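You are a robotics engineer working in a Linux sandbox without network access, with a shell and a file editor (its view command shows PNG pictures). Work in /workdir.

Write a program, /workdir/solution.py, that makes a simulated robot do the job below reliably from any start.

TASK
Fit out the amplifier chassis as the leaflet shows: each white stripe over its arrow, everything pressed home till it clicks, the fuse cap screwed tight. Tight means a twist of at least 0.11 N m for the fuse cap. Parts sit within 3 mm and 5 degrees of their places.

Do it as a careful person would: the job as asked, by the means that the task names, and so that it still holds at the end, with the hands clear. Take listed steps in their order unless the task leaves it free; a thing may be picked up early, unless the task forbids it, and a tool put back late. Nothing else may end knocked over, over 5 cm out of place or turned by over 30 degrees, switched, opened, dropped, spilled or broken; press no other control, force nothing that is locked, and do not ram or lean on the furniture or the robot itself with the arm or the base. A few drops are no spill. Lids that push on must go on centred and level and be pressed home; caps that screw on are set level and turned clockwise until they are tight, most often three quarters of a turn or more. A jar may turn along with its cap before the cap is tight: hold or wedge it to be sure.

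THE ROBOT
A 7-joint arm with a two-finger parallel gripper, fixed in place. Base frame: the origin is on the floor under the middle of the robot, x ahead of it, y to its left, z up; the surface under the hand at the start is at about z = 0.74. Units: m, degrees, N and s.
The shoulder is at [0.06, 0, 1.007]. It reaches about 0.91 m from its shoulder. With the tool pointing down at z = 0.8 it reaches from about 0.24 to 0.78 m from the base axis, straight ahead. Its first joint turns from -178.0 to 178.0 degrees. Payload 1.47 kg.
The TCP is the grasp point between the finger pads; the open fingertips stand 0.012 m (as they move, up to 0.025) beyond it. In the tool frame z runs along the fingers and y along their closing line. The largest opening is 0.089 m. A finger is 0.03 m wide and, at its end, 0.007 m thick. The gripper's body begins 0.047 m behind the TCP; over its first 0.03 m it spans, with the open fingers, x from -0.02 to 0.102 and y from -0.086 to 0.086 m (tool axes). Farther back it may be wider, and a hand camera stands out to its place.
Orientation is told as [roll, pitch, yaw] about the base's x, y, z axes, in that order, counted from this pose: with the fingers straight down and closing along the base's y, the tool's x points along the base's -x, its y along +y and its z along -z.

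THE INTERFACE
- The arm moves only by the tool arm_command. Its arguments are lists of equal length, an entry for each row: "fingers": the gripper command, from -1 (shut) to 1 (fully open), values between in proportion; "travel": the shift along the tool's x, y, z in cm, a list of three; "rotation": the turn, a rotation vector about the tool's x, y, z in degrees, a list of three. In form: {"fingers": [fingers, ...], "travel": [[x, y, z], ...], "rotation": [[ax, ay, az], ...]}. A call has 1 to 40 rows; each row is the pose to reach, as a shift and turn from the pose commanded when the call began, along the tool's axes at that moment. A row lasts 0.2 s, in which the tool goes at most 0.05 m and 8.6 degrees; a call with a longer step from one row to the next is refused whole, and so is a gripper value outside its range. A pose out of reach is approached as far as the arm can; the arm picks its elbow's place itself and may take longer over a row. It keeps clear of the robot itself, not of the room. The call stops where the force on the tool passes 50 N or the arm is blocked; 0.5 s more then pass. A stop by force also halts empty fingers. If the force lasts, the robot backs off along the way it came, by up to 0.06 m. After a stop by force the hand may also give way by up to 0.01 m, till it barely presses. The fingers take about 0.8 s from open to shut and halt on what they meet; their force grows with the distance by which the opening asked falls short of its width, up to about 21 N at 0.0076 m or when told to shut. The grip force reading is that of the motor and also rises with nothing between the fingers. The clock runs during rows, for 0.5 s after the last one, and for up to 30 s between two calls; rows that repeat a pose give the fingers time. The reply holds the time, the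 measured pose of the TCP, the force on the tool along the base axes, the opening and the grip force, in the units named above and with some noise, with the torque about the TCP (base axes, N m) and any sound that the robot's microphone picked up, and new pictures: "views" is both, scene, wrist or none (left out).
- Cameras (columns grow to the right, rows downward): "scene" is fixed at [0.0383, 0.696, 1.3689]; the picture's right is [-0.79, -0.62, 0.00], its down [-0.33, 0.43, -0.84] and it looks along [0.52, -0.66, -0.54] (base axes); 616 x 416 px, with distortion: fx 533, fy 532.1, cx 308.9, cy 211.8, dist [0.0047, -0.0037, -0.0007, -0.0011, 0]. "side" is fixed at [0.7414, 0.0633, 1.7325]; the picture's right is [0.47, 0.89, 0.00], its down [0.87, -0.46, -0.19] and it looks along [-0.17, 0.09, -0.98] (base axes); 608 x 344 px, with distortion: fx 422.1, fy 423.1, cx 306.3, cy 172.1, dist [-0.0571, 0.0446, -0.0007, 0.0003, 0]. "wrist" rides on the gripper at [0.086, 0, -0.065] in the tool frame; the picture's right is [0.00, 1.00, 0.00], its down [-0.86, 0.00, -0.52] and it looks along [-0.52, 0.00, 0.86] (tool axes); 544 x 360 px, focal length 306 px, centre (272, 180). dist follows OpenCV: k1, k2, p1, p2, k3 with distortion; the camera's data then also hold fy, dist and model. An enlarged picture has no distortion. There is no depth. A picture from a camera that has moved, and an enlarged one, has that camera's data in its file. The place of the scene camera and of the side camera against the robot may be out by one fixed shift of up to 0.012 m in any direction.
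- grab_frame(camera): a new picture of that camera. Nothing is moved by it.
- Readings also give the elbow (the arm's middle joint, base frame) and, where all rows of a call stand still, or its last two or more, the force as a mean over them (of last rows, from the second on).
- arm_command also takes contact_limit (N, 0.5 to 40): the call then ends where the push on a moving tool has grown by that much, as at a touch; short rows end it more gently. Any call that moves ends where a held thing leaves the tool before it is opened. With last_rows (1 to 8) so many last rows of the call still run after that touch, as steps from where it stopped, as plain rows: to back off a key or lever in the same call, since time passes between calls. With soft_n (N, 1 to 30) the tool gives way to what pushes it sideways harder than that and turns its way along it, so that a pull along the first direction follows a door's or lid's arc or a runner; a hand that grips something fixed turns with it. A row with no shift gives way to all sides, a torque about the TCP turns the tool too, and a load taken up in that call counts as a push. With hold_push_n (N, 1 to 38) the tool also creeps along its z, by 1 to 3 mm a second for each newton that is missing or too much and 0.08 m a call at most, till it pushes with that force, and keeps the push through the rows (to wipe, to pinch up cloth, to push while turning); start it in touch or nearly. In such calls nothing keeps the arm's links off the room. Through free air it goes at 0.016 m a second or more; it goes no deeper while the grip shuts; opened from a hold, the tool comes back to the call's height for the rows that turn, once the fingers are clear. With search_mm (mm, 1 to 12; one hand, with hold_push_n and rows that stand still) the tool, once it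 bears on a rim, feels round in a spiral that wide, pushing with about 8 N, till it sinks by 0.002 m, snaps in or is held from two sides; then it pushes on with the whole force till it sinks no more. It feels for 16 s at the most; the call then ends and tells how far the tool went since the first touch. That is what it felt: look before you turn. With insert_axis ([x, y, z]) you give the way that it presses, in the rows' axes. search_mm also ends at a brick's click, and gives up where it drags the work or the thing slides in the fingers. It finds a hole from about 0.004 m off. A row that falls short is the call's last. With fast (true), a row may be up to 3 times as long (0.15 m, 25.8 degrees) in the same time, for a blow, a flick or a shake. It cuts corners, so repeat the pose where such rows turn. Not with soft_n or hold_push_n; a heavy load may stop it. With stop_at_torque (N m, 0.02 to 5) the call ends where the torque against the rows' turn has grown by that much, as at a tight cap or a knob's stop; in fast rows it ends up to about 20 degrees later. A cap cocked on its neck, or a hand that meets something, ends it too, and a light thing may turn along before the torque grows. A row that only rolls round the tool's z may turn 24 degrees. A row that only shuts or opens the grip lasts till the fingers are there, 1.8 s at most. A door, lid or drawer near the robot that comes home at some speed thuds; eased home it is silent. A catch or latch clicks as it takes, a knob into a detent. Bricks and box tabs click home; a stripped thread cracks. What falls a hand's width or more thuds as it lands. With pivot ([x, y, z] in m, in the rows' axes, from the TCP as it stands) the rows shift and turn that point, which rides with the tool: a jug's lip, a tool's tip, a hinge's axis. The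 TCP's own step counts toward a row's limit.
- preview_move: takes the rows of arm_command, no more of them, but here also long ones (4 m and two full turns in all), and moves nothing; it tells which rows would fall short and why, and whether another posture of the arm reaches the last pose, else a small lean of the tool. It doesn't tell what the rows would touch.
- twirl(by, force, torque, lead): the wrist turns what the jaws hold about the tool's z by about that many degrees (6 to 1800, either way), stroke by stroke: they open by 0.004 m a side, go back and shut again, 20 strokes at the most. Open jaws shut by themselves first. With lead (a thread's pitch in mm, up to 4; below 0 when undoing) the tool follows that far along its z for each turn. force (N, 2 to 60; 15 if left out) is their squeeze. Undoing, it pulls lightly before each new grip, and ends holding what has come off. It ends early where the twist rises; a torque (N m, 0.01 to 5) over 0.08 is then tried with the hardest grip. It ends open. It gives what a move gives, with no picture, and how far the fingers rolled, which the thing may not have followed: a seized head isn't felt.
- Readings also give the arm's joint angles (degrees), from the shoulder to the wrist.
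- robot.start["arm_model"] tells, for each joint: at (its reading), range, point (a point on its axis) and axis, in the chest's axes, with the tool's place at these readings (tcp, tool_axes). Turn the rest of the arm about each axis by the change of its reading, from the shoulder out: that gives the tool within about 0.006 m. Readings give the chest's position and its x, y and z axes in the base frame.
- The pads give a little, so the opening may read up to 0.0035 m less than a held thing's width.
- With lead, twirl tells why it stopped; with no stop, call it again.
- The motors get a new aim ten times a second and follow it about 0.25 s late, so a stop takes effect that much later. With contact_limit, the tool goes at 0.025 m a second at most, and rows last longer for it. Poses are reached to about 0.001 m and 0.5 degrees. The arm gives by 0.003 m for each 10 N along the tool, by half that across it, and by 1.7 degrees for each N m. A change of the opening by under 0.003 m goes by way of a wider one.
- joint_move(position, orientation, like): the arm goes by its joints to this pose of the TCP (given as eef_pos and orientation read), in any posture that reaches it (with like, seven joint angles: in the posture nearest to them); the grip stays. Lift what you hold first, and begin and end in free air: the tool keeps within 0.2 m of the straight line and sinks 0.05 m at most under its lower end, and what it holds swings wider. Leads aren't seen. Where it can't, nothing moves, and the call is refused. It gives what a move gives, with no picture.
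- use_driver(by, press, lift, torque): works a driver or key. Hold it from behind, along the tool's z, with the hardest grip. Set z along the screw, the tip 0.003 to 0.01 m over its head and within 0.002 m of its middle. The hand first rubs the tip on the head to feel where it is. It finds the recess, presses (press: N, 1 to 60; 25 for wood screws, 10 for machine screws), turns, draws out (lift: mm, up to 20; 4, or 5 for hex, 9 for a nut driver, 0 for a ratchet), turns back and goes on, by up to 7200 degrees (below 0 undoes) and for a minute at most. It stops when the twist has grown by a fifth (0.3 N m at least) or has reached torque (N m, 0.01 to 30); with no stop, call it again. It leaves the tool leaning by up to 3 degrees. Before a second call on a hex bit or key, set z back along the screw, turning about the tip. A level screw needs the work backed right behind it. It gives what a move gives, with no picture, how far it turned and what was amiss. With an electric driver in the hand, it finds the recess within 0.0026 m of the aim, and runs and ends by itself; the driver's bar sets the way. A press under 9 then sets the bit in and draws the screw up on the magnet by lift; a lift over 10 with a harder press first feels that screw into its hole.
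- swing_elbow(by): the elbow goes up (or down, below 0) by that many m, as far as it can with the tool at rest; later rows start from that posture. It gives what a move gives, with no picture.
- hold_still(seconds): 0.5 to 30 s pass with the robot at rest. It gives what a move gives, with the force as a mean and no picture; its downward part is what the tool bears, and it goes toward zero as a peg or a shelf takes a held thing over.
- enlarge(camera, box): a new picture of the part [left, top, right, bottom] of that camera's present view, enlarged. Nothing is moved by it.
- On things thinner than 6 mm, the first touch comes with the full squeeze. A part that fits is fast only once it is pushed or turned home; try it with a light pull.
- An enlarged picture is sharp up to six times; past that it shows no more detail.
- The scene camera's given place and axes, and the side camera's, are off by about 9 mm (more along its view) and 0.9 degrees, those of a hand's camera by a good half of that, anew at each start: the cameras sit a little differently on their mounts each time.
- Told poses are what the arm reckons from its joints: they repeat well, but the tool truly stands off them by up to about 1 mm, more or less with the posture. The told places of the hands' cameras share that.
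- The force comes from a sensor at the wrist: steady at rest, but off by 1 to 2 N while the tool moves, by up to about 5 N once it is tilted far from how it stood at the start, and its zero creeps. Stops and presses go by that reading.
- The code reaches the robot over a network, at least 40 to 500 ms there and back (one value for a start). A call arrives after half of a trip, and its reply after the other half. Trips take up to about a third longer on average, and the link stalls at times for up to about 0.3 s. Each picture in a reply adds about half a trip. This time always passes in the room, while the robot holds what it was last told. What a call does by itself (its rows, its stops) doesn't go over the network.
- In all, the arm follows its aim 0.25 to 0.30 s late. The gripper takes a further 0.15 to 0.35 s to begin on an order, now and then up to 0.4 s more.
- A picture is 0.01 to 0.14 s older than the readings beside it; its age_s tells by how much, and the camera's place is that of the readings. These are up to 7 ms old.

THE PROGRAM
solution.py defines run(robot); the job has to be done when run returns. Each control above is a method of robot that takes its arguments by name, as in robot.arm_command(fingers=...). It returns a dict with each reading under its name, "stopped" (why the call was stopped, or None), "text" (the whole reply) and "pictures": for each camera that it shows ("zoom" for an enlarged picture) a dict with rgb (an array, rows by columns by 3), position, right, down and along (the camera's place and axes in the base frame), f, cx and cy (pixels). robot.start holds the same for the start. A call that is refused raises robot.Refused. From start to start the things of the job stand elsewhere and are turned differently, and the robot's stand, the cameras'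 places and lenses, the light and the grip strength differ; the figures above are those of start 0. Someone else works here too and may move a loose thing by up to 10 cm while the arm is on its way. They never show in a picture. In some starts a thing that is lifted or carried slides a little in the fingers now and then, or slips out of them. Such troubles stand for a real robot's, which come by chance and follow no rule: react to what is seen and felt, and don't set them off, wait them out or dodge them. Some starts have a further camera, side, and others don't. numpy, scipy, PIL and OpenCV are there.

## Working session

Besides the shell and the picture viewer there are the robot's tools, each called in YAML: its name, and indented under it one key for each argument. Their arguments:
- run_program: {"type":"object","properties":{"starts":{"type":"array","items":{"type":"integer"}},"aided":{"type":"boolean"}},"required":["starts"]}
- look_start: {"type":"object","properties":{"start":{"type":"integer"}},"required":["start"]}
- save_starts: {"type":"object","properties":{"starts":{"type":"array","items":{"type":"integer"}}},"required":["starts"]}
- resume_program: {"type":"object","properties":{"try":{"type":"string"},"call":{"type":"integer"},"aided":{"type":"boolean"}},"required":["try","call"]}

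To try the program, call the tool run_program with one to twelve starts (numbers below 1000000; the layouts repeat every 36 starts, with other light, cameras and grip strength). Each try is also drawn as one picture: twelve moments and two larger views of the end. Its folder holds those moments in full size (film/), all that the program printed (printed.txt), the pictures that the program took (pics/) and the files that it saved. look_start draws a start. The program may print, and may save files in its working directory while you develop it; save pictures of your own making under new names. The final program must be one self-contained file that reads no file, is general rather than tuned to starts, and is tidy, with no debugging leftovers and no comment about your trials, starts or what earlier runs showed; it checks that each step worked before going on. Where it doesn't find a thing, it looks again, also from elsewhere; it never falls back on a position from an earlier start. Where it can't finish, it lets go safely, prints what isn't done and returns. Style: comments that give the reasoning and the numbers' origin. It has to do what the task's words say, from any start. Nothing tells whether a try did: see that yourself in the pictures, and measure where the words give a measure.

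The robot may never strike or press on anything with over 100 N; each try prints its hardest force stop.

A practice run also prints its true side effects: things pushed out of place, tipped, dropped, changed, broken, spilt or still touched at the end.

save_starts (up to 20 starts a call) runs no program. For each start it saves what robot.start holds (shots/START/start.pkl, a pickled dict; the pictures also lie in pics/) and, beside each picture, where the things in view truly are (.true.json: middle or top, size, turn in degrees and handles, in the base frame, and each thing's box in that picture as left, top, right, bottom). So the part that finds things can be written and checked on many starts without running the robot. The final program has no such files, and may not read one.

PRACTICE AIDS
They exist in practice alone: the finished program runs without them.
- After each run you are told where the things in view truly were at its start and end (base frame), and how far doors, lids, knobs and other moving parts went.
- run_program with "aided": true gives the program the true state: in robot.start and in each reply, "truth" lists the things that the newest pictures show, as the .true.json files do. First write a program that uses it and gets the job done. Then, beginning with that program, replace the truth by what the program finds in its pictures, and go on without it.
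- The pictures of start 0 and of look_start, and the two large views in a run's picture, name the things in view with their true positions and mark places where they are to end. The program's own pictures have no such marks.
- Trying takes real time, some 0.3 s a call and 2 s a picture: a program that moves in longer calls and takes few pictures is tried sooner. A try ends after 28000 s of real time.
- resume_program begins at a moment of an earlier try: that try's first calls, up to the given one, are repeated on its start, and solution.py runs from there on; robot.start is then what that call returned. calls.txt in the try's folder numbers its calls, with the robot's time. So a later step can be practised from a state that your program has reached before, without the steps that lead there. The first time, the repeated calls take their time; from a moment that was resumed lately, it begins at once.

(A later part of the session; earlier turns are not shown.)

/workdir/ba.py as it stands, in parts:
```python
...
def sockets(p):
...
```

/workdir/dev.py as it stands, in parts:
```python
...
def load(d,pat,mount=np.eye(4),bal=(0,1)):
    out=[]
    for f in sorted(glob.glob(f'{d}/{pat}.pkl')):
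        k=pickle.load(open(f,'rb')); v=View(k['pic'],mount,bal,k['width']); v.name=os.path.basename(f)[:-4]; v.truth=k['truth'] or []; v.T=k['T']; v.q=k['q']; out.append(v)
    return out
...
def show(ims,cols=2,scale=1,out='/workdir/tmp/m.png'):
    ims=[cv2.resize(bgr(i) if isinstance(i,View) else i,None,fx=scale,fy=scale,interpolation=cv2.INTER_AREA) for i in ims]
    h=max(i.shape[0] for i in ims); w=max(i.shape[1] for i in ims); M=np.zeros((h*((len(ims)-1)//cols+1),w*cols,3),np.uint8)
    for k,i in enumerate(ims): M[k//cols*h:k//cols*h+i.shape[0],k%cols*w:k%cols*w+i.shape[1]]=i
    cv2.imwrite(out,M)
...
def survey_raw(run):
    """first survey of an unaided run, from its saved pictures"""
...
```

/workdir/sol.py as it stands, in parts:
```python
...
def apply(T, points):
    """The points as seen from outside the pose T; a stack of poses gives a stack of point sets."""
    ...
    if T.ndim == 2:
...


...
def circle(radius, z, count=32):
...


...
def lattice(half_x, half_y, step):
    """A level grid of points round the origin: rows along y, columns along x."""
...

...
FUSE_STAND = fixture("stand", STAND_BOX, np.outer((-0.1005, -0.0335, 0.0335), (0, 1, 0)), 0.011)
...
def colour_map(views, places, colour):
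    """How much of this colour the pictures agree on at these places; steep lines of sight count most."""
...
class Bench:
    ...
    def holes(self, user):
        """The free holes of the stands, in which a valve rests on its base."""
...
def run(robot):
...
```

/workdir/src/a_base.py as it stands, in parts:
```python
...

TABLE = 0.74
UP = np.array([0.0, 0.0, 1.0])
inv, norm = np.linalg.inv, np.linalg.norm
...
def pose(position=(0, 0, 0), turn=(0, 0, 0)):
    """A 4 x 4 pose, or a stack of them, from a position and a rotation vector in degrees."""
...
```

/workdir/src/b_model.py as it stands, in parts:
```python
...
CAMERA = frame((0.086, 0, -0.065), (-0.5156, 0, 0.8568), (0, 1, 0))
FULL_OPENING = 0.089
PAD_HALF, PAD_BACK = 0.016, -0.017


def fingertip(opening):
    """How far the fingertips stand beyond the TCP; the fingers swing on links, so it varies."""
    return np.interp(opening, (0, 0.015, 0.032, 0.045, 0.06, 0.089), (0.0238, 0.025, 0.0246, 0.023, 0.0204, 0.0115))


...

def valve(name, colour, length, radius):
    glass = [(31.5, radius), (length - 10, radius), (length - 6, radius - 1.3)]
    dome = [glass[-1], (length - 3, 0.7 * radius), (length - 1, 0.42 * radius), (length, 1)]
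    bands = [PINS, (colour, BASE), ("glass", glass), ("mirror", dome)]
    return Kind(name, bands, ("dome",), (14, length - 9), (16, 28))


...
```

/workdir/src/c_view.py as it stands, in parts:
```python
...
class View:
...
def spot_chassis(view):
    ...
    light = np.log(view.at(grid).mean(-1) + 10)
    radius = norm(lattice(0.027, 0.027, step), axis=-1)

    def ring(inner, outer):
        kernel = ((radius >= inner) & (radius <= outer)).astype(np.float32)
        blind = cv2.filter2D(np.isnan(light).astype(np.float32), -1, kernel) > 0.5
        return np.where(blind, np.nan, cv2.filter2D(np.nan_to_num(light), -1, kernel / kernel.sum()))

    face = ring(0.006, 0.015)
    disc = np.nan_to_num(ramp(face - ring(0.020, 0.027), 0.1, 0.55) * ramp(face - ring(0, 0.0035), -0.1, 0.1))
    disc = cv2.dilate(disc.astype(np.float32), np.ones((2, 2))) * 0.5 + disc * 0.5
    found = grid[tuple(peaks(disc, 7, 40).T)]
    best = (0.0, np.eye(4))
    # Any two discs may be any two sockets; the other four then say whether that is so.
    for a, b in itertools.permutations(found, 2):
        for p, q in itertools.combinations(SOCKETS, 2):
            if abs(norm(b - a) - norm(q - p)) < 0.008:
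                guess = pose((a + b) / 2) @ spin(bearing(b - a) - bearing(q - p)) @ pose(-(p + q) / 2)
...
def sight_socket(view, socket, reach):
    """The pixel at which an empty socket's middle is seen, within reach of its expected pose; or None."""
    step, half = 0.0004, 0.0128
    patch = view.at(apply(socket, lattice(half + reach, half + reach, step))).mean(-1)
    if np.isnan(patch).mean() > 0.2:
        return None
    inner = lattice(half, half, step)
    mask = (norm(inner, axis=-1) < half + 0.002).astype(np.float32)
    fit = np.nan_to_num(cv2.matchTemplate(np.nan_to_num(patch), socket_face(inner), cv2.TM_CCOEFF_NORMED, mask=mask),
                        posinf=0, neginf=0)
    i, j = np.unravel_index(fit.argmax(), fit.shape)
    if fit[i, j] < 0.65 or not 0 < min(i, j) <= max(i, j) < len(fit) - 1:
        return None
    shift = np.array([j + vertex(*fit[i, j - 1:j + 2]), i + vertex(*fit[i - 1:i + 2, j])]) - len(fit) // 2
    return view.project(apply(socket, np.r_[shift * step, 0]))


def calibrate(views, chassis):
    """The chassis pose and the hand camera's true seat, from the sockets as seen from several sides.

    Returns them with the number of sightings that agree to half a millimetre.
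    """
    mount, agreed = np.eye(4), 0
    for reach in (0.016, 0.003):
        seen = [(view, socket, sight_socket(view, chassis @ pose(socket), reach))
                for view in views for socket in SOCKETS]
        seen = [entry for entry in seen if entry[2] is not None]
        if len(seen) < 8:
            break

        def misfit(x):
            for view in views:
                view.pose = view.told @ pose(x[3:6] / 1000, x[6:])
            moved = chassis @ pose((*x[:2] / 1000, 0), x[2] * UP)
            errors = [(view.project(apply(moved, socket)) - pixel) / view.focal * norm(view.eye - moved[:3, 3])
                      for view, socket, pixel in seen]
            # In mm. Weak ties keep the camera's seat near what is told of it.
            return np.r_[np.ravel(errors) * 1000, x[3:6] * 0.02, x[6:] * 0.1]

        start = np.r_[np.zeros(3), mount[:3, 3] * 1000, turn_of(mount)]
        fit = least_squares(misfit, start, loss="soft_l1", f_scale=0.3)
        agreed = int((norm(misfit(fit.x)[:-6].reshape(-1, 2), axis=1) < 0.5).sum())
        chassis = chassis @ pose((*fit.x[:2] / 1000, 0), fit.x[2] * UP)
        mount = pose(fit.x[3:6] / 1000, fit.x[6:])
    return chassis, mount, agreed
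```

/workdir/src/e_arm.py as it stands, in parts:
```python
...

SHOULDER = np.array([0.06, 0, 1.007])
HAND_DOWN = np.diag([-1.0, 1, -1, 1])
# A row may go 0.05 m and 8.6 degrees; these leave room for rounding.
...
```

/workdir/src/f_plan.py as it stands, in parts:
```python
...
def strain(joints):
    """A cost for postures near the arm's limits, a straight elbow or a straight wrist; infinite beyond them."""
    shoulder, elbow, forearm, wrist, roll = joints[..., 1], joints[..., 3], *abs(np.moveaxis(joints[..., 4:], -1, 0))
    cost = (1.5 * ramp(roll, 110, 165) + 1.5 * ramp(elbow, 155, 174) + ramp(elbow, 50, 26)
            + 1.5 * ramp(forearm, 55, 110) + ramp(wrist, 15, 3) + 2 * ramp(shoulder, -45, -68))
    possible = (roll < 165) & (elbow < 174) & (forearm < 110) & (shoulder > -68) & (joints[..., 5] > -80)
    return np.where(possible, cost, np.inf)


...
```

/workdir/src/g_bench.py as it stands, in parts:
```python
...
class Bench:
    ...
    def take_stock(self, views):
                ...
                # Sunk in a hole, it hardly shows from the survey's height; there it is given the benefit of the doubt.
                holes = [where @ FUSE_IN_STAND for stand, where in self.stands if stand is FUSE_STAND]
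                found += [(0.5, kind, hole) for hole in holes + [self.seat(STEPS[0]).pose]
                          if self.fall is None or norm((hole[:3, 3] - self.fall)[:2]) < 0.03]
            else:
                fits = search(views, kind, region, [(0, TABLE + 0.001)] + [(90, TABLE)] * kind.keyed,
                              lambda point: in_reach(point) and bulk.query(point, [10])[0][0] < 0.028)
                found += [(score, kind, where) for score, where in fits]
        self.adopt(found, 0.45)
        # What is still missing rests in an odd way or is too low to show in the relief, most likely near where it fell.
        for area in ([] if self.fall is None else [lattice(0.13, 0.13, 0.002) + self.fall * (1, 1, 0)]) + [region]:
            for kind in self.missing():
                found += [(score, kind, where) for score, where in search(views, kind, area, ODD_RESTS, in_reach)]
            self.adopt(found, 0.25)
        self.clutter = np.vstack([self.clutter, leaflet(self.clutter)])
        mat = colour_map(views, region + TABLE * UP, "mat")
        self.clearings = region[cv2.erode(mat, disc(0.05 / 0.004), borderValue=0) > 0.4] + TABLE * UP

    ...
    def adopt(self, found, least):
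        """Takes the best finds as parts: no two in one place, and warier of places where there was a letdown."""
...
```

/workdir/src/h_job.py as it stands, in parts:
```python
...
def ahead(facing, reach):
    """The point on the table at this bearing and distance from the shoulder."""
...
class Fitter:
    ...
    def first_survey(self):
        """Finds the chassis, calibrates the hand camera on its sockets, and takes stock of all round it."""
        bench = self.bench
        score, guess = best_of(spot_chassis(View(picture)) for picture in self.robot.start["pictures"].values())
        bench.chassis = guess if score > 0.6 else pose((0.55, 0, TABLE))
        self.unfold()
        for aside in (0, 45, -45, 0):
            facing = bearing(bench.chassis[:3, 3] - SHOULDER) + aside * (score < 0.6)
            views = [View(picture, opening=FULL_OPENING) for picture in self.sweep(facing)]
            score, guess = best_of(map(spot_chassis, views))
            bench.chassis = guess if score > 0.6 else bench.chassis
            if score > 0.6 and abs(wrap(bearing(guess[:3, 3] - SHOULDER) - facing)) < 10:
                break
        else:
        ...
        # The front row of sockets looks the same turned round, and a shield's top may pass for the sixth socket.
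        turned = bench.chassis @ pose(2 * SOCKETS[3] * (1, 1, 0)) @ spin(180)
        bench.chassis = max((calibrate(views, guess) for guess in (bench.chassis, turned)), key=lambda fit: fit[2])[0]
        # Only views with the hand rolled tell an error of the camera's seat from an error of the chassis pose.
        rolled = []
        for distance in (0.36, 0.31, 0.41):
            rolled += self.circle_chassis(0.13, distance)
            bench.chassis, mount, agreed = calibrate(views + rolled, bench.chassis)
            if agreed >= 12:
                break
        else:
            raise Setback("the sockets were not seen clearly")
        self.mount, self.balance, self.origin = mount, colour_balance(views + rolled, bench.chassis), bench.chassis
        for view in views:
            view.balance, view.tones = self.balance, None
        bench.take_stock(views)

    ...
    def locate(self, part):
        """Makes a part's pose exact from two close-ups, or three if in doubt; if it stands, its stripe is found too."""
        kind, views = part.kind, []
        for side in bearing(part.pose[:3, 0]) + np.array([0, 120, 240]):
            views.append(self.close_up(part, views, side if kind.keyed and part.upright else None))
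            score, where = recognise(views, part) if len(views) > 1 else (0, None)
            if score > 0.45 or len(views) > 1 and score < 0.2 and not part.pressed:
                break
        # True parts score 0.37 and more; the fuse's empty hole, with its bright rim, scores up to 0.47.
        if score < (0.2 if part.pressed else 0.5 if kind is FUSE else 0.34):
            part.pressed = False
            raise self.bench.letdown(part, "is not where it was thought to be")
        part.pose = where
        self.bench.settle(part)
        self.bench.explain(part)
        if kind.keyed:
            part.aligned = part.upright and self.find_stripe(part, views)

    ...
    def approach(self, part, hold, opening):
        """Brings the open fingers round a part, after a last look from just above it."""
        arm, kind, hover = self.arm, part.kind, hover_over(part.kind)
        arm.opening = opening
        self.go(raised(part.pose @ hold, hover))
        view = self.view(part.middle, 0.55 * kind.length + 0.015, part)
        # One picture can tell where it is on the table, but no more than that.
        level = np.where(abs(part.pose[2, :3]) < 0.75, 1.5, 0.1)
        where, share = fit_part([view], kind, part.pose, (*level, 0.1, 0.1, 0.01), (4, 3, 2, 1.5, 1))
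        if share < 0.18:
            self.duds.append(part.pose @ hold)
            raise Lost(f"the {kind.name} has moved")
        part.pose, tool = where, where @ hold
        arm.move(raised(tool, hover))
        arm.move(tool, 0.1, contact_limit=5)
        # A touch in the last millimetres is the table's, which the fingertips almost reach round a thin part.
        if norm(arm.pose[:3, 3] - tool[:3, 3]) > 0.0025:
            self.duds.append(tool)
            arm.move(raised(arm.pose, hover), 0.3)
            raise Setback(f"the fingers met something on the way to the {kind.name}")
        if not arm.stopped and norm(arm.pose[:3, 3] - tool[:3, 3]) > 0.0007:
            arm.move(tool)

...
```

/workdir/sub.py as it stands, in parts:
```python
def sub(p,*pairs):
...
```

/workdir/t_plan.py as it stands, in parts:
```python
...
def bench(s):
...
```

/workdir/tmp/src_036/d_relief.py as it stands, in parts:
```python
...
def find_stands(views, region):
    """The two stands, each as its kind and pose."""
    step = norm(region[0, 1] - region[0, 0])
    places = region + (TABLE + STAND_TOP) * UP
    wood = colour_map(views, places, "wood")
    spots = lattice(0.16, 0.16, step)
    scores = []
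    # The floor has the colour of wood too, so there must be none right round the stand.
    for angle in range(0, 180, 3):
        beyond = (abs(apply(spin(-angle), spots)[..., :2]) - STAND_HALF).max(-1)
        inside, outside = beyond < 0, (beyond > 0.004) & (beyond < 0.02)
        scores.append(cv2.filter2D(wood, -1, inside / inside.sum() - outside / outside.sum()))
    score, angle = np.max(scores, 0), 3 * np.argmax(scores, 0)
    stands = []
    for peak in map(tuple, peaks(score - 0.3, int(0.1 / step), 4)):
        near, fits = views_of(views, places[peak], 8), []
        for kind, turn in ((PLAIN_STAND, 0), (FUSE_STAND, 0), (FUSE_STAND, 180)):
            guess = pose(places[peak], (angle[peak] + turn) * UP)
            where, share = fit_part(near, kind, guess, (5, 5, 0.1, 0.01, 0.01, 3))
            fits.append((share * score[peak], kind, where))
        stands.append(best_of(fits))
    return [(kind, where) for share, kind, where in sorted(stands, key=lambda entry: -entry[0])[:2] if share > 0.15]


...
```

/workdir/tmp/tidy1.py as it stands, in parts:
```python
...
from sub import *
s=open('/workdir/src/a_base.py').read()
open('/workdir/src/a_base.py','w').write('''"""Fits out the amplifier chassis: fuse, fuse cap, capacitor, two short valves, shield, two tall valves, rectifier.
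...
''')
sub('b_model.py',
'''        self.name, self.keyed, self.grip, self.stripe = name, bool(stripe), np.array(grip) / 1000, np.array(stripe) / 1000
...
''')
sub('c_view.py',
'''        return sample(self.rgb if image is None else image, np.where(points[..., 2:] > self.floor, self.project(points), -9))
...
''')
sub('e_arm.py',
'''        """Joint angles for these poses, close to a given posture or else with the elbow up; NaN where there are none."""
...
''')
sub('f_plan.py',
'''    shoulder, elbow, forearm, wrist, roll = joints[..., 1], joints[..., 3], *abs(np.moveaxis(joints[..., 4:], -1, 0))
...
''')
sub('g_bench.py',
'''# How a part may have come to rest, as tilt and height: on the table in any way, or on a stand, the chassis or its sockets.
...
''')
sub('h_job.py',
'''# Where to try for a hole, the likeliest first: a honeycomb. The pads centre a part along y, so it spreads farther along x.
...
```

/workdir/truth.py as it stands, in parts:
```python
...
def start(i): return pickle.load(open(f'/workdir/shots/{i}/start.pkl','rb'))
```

View /workdir/tmp/m.png

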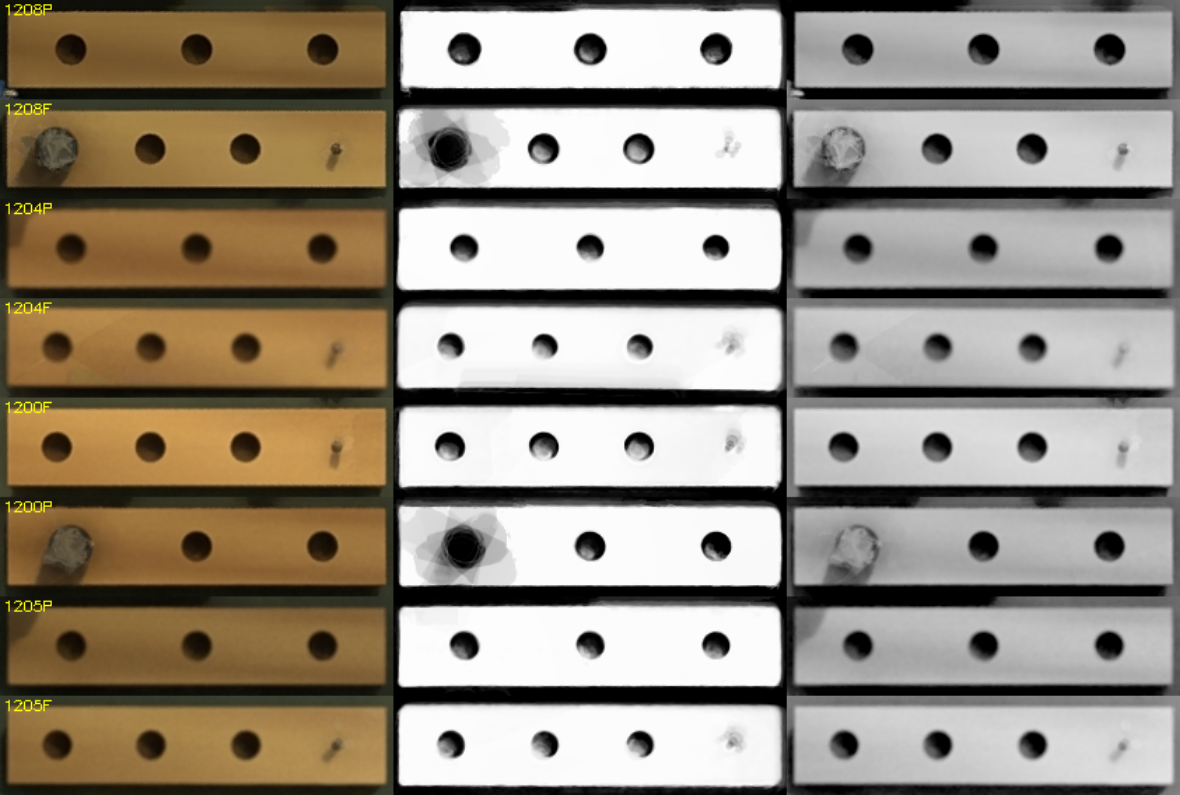

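```bash
cd /workdir && python - <<'E'
from sub import *
sub('d_relief.py','''            fits.append((share * score[peak], kind, where))
''','''            # A valve in a hole hides that hole's edge, but full or empty, a hole shows less wood than the top does.
            solid = colour_map(views, apply(where, kind.holes[:, None] + circle(0.009, 0, 12)), "wood").mean(1).max()
            fits.append((share * score[peak] * (1 - 0.4 * solid), kind, where))
''')
E
cat > t_stand.py <<'E'
from dev import *
def one(run):
    V,ch,n=survey_raw(run); region=lattice(0.48,0.48,0.004)+ch[:3,3]*(1,1,0); log=[]; bo=sol.best_of
    def f(e): log.append(sorted([x[0] for x in e])[::-1]); return bo(e)
    sol.best_of=f; S=find_stands(V,region); sol.best_of=bo; log.sort(reverse=True)
    return '%s %s low %.2f margin %.2f false %.2f'%(run.split('start')[1],''.join('F' if k is FUSE_STAND else 'P' for k,w in S),log[1][0],min(l[0]/l[1] for l in log[:2]),log[2][0] if len(log)>2 else 0)
if __name__=='__main__':
    cv2.setNumThreads(1)
    from multiprocessing import Pool
    runs=[os.path.basename(d) for a in sys.argv[1:] for d in sorted(glob.glob('runs/%s*'%a))]
    print(' | '.join(Pool(2).imap(one,runs)))
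E
time python t_stand.py 037 036 035 033
```

```text
1200 PF low 0.66 margin 1.42 false 0.09 | 1201 PF low 0.76 margin 1.51 false 0.17 | 1202 PF low 0.64 margin 1.33 false 0.07 | 1203 PF low 0.78 margin 1.55 false 0.09 | 1204 PF low 0.39 margin 1.25 false 0.05 | 1205 PF low 0.51 margin 1.29 false 0.08 | 1206 PF low 0.64 margin 1.42 false 0.09 | 1207 PF low 0.64 margin 1.39 false 0.06 | 1208 PF low 0.71 margin 1.53 false 0.10 | 1209 PF low 0.63 margin 1.35 false 0.05 | 1210 PF low 0.71 margin 1.50 false 0.09 | 1211 PF low 0.78 margin 1.56 false 0.12 | 853 PF low 0.60 margin 1.38 false 0.10 | 871 PF low 0.65 margin 1.42 false 0.11 | 876 FP low 0.41 margin 1.26 false 0.10 | 877 PF low 0.68 margin 1.41 false 0.09 | 878 PF low 0.66 margin 1.40 false 0.05 | 879 PF low 0.63 margin 1.35 false 0.07 | 880 PF low 0.58 margin 1.41 false 0.07 | 885 PF low 0.48 margin 1.27 false 0.04 | 886 PF low 0.63 margin 1.36 false 0.08 | 887 PF low 0.43 margin 1.21 false 0.10 | 890 PF low 0.67 margin 1.41 false 0.07 | 893 PF low 0.67 margin 1.43 false 0.10 | 864 FP low 0.67 margin 1.51 false 0.10 | 865 FP low 0.58 margin 1.41 false 0.12 | 866 PF low 0.70 margin 1.43 false 0.09 | 867 PF low 0.59 margin 1.43 false 0.09 | 868 PF low 0.36 margin 1.18 false 0.11 | 869 PF low 0.48 margin 1.29 false 0.06 | 870 PF low 0.51 margin 1.29 false 0.14 | 871 PF low 0.63 margin 1.41 false 0.11 | 872 PF low 0.63 margin 1.43 false 0.09 | 873 PF low 0.70 margin 1.45 false 0.08 | 874 PF low 0.69 margin 1.39 false 0.07 | 875 PF low 0.70 margin 1.45 false 0.08 | 809 PF low 0.52 margin 1.29 false 0.07 | 810 PF low 0.66 margin 1.42 false 0.10 | 811 PF low 0.63 margin 1.34 false 0.06 | 812 PF low 0.46 margin 1.31 false 0.08 | 816 PF low 0.59 margin 1.33 false 0.09 | 817 PF low 0.65 margin 1.43 false 0.13 | 819 PF low 0.49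 margin 1.26 false 0.04 | 820 PF low 0.59 margin 1.34 false 0.00 | 822 PF low 0.66 margin 1.43 false 0.06 | 823 PF low 0.48 margin 1.25 false 0.05 | 853 PF low 0.59 margin 1.37 false 0.11 | 859 PF low 0.75 margin 1.53 false 0.00
real	6m38.191s
user	12m59.009s
sys	0m3.488s
```

```bash
cd /workdir && sed -i 's/\[:2\] if share > 0.15\]/[:2] if share > 0.2]/' src/d_relief.py && cat >> dev.py <<'E'

def resurveys(run):
    """for an unaided run: the picture files just before each re-survey"""
    fs=sorted(glob.glob(f'/workdir/runs/{run}/pics/*.png'),key=lambda f:int(os.path.basename(f).split('_')[0])); fs=[f for f in fs if '/000_' not in f]
    s=''.join('w' if 'wrist' in f else 'z' for f in fs)
    return [(fs[:m.start()+len(m.group())-27],fs[m.start()+len(m.group())-27:]) for m in re.finditer('w{27,}',s)][1:]
def lab(f,size=(408,270)):
    im=cv2.resize(cv2.imread(f),size,interpolation=cv2.INTER_AREA); im=(255*(im/255)**.75).astype(np.uint8); cv2.putText(im,f.split('start')[1][:-4].replace('/pics/',' '),(5,16),0,.5,(0,255,255),1); return im
E
./px <<'E'
from dev import *
ims=[]
for run in ['037_start1200','037_start1207','037_start1210']:
    for a,b in resurveys(run):
        ims+=[lab(f,(306,202)) for f in a[-3:]+b[27:28]]
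        n=int(os.path.basename(a[-1]).split('_')[0]); print(run,n,[l.strip() for l in open(f'runs/{run}/calls.txt')][n-2:n+7])
show(ims,4)
E
```

```text
037_start1200 342 ['341 905.5 s arm_command', '342 905.8 s grab_frame', '343 908.3 s arm_command', '344 908.6 s grab_frame', '345 911.1 s arm_command', '346 911.4 s grab_frame', '347 913.9 s arm_command', '348 914.2 s grab_frame', '349 916.7 s arm_command']
037_start1207 322 ['321 754.9 s arm_command', '322 755.0 s grab_frame', '323 757.1 s arm_command', '324 757.2 s grab_frame', '325 759.8 s arm_command', '326 759.9 s grab_frame', '327 762.0 s arm_command', '328 762.1 s grab_frame', '329 764.3 s arm_command']
037_start1210 416 ['415 1034.1 s arm_command', '416 1034.3 s grab_frame', '417 1036.7 s arm_command', '418 1037.0 s grab_frame', '419 1039.4 s arm_command', '420 1039.6 s grab_frame', '421 1042.0 s arm_command', '422 1042.2 s grab_frame', '423 1044.7 s arm_command']
```

View /workdir/tmp/m.png

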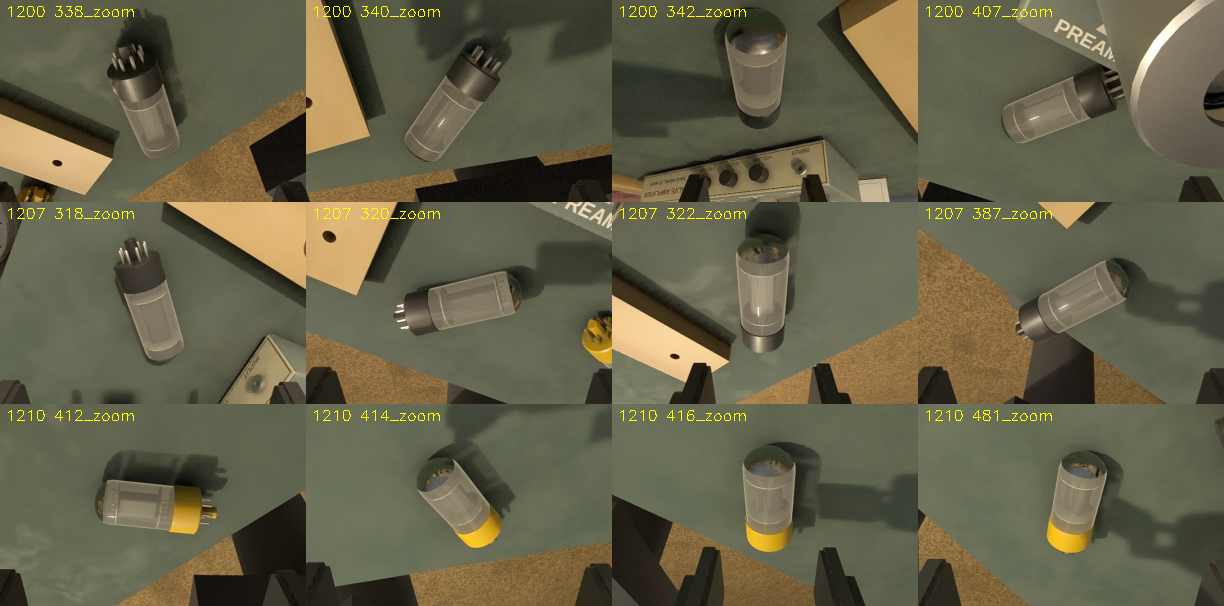

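```bash
cd /workdir && ./px <<'E'
from dev import *
for run in ['037_start1200','037_start1207','037_start1210']:
    C=[l.split() for l in open(f'runs/{run}/calls.txt')]; s=''.join(c[3][0] for c in C)
    m=list(re.finditer('(a+s?g){27}',s))[-1]; i=s.rfind('e',0,m.start())
    print(run,[' '.join((c[0],c[1],c[3][:5])) for c in C[i-1:i+9]])
    a,b=resurveys(run)[0]
    def aim(f,z=.756):
        j=json.load(open(f[:-3]+'json')); im=cv2.imread(f); h,w=im.shape[:2]
        r=np.array(j['along'])+np.array(j['right'])*(w/2-j['cx'])/j['f']+np.array(j['down'])*(h/2-j['cy'])/j['f']; p=np.array(j['position']); return ((p+r*(z-p[2])/r[2])*1e3).round()[:2]
    print('  aim before',aim(a[-2]),aim(a[-1]),'after',aim(b[27]),aim(b[28]))
E
```

```text
037_start1200 ['295 830.8 arm_c', '296 831.1 enlar', '297 832.5 arm_c', '298 836.7 arm_c', '299 838.3 arm_c', '300 840.1 arm_c', '301 842.0 arm_c', '302 848.1 arm_c', '303 850.7 arm_c', '304 851.0 grab_']
  aim before [329. 214.] [344. 203.] after [403. 164.] [401. 164.]
037_start1207 ['280 701.5 arm_c', '281 701.6 enlar', '282 702.6 arm_c', '283 706.6 arm_c', '284 707.6 arm_c', '285 709.6 arm_c', '286 711.0 arm_c', '287 712.6 arm_c', '288 717.6 arm_c', '289 718.6 swing']
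  aim before [451. 297.] [450. 296.] after [383. 320.] [382. 320.]
037_start1210 ['367 963.9 arm_c', '368 964.1 enlar', '369 965.4 arm_c', '370 969.2 arm_c', '371 970.7 arm_c', '372 972.5 arm_c', '373 974.2 arm_c', '374 979.2 arm_c', '375 979.4 grab_', '376 981.8 arm_c']
  aim before [327. 271.] [327. 270.] after [296. 352.] [294. 351.]
```

```bash
cd /workdir && python - <<'E'
from sub import *
sub('a_base.py','''TABLE = 0.74
''','''TABLE = 0.74  # the told height of the surface under the hand
''')
sub('b_model.py','''FULL_OPENING = 0.089
PAD_HALF, PAD_BACK = 0.016, -0.017
''','''# The told opening, half a finger's told width with 1 mm to spare, and where the pads end along the tool's z.
FULL_OPENING, PAD_HALF, PAD_BACK = 0.089, 0.016, -0.017
''',
'''    """How far the fingertips stand beyond the TCP; the fingers swing on links, so it varies."""
''','''    """How far the fingertips stand beyond the TCP. They swing on links, so it varies; the values are measured."""
''',
'''def valve(name, colour, length, radius):
''','''def valve(name, colour, length, radius):
    """Valves differ only in the colour of their base and the size of their glass, which ends in a mirrored dome."""
''')
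sub('c_view.py','''    if fit[i, j] < 0.65 or not 0 < min(i, j) <= max(i, j) < len(fit) - 1:
''','''    # A weak match is a covered socket, and one at the rim of the patch is no true peak.
    if fit[i, j] < 0.65 or not 0 < min(i, j) <= max(i, j) < len(fit) - 1:
''',
'''    face = ring(0.006, 0.015)
''','''    # A socket, 16 mm in radius, is brighter than the case round it and than its middle hole.
    face = ring(0.006, 0.015)
''',
'''    for reach in (0.016, 0.003):
''','''    # The first round allows for the told errors of the camera, the second for what is left of them.
    for reach in (0.016, 0.003):
''')
sub('d_relief.py','''    return [(kind, where) for share, kind, where in sorted(stands, key=lambda entry: -entry[0])[:2] if share > 0.2]
''','''    # A stand scores 0.35 and more, a strip of floor 0.17 at the most.
    return [(kind, where) for share, kind, where in sorted(stands, key=lambda entry: -entry[0])[:2] if share > 0.2]
''')
sub('e_arm.py','''SHOULDER = np.array([0.06, 0, 1.007])
''','''SHOULDER = np.array([0.06, 0, 1.007])  # as told
''')
sub('f_plan.py','''    """A cost for postures near the arm's limits, a straight elbow or a straight wrist; infinite beyond them."""
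''','''    """A cost for postures near the arm's limits, a straight elbow or a straight wrist; infinite beyond them.

    The limits keep some degrees inside those at which the arm's rows begin to fall short.
    """
''')
sub('g_bench.py','''        self.adopt(found, 0.45)
''','''        # Only clear finds are taken at first, so that a look-alike cannot take the place of a part yet to be found.
        self.adopt(found, 0.45)
''')
sub('h_job.py','''        bench.chassis = guess if score > 0.6 else pose((0.55, 0, TABLE))
''','''        # A score of 0.6 takes four of the six sockets. If no camera shows them yet, the search begins straight ahead.
        bench.chassis = guess if score > 0.6 else pose((0.55, 0, TABLE))
''',
'''            if agreed >= 12:
''','''            # Twelve sightings give 24 equations for the nine unknowns.
            if agreed >= 12:
''',
'''        if share < 0.18:
''','''        # Stray edges match some of the outline even where the part is gone.
        if share < 0.18:
''',
'''        # True parts score 0.37 and more; the fuse's empty hole, with its bright rim, scores up to 0.47.
''','''        # A part scores 0.37 and more where it is; the fuse's empty hole, with its bright rim, scores up to 0.47.
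''')
E
awk 'length>120{print FILENAME":"FNR":"length}' src/*.py; ./mk.sh && python -c "import solution" && grep -nE "#.*(start|trial|run|try|tries|earlier)" solution.py | cut -c1-150
```

```text
29:# ---------------------------------------------------------------- geometry
171:    # Each finger hangs on links that run out to a corner and from there back to the body.
499:    # An edge is hidden where the line from it to the camera runs through the part itself.
688:            # A second round lets a fit that has started off badly go on from where it got to.
805:        # The slope's x runs up the card, so the points on the card share their z.
1147:            # The forearm runs back from the wrist along the fifth joint's axis; the sixth joint's motor lies across.
1548:# Where to try for a hole, the likeliest first: a honeycomb. The pads centre a part along y, so it is longer along x.
1947:                # The sockets click at under 6 N; at about 10 N the part starts to slide in the fingers.
1954:            # The joints have play, so each try is aimed after a move down, like the one that follows.
```

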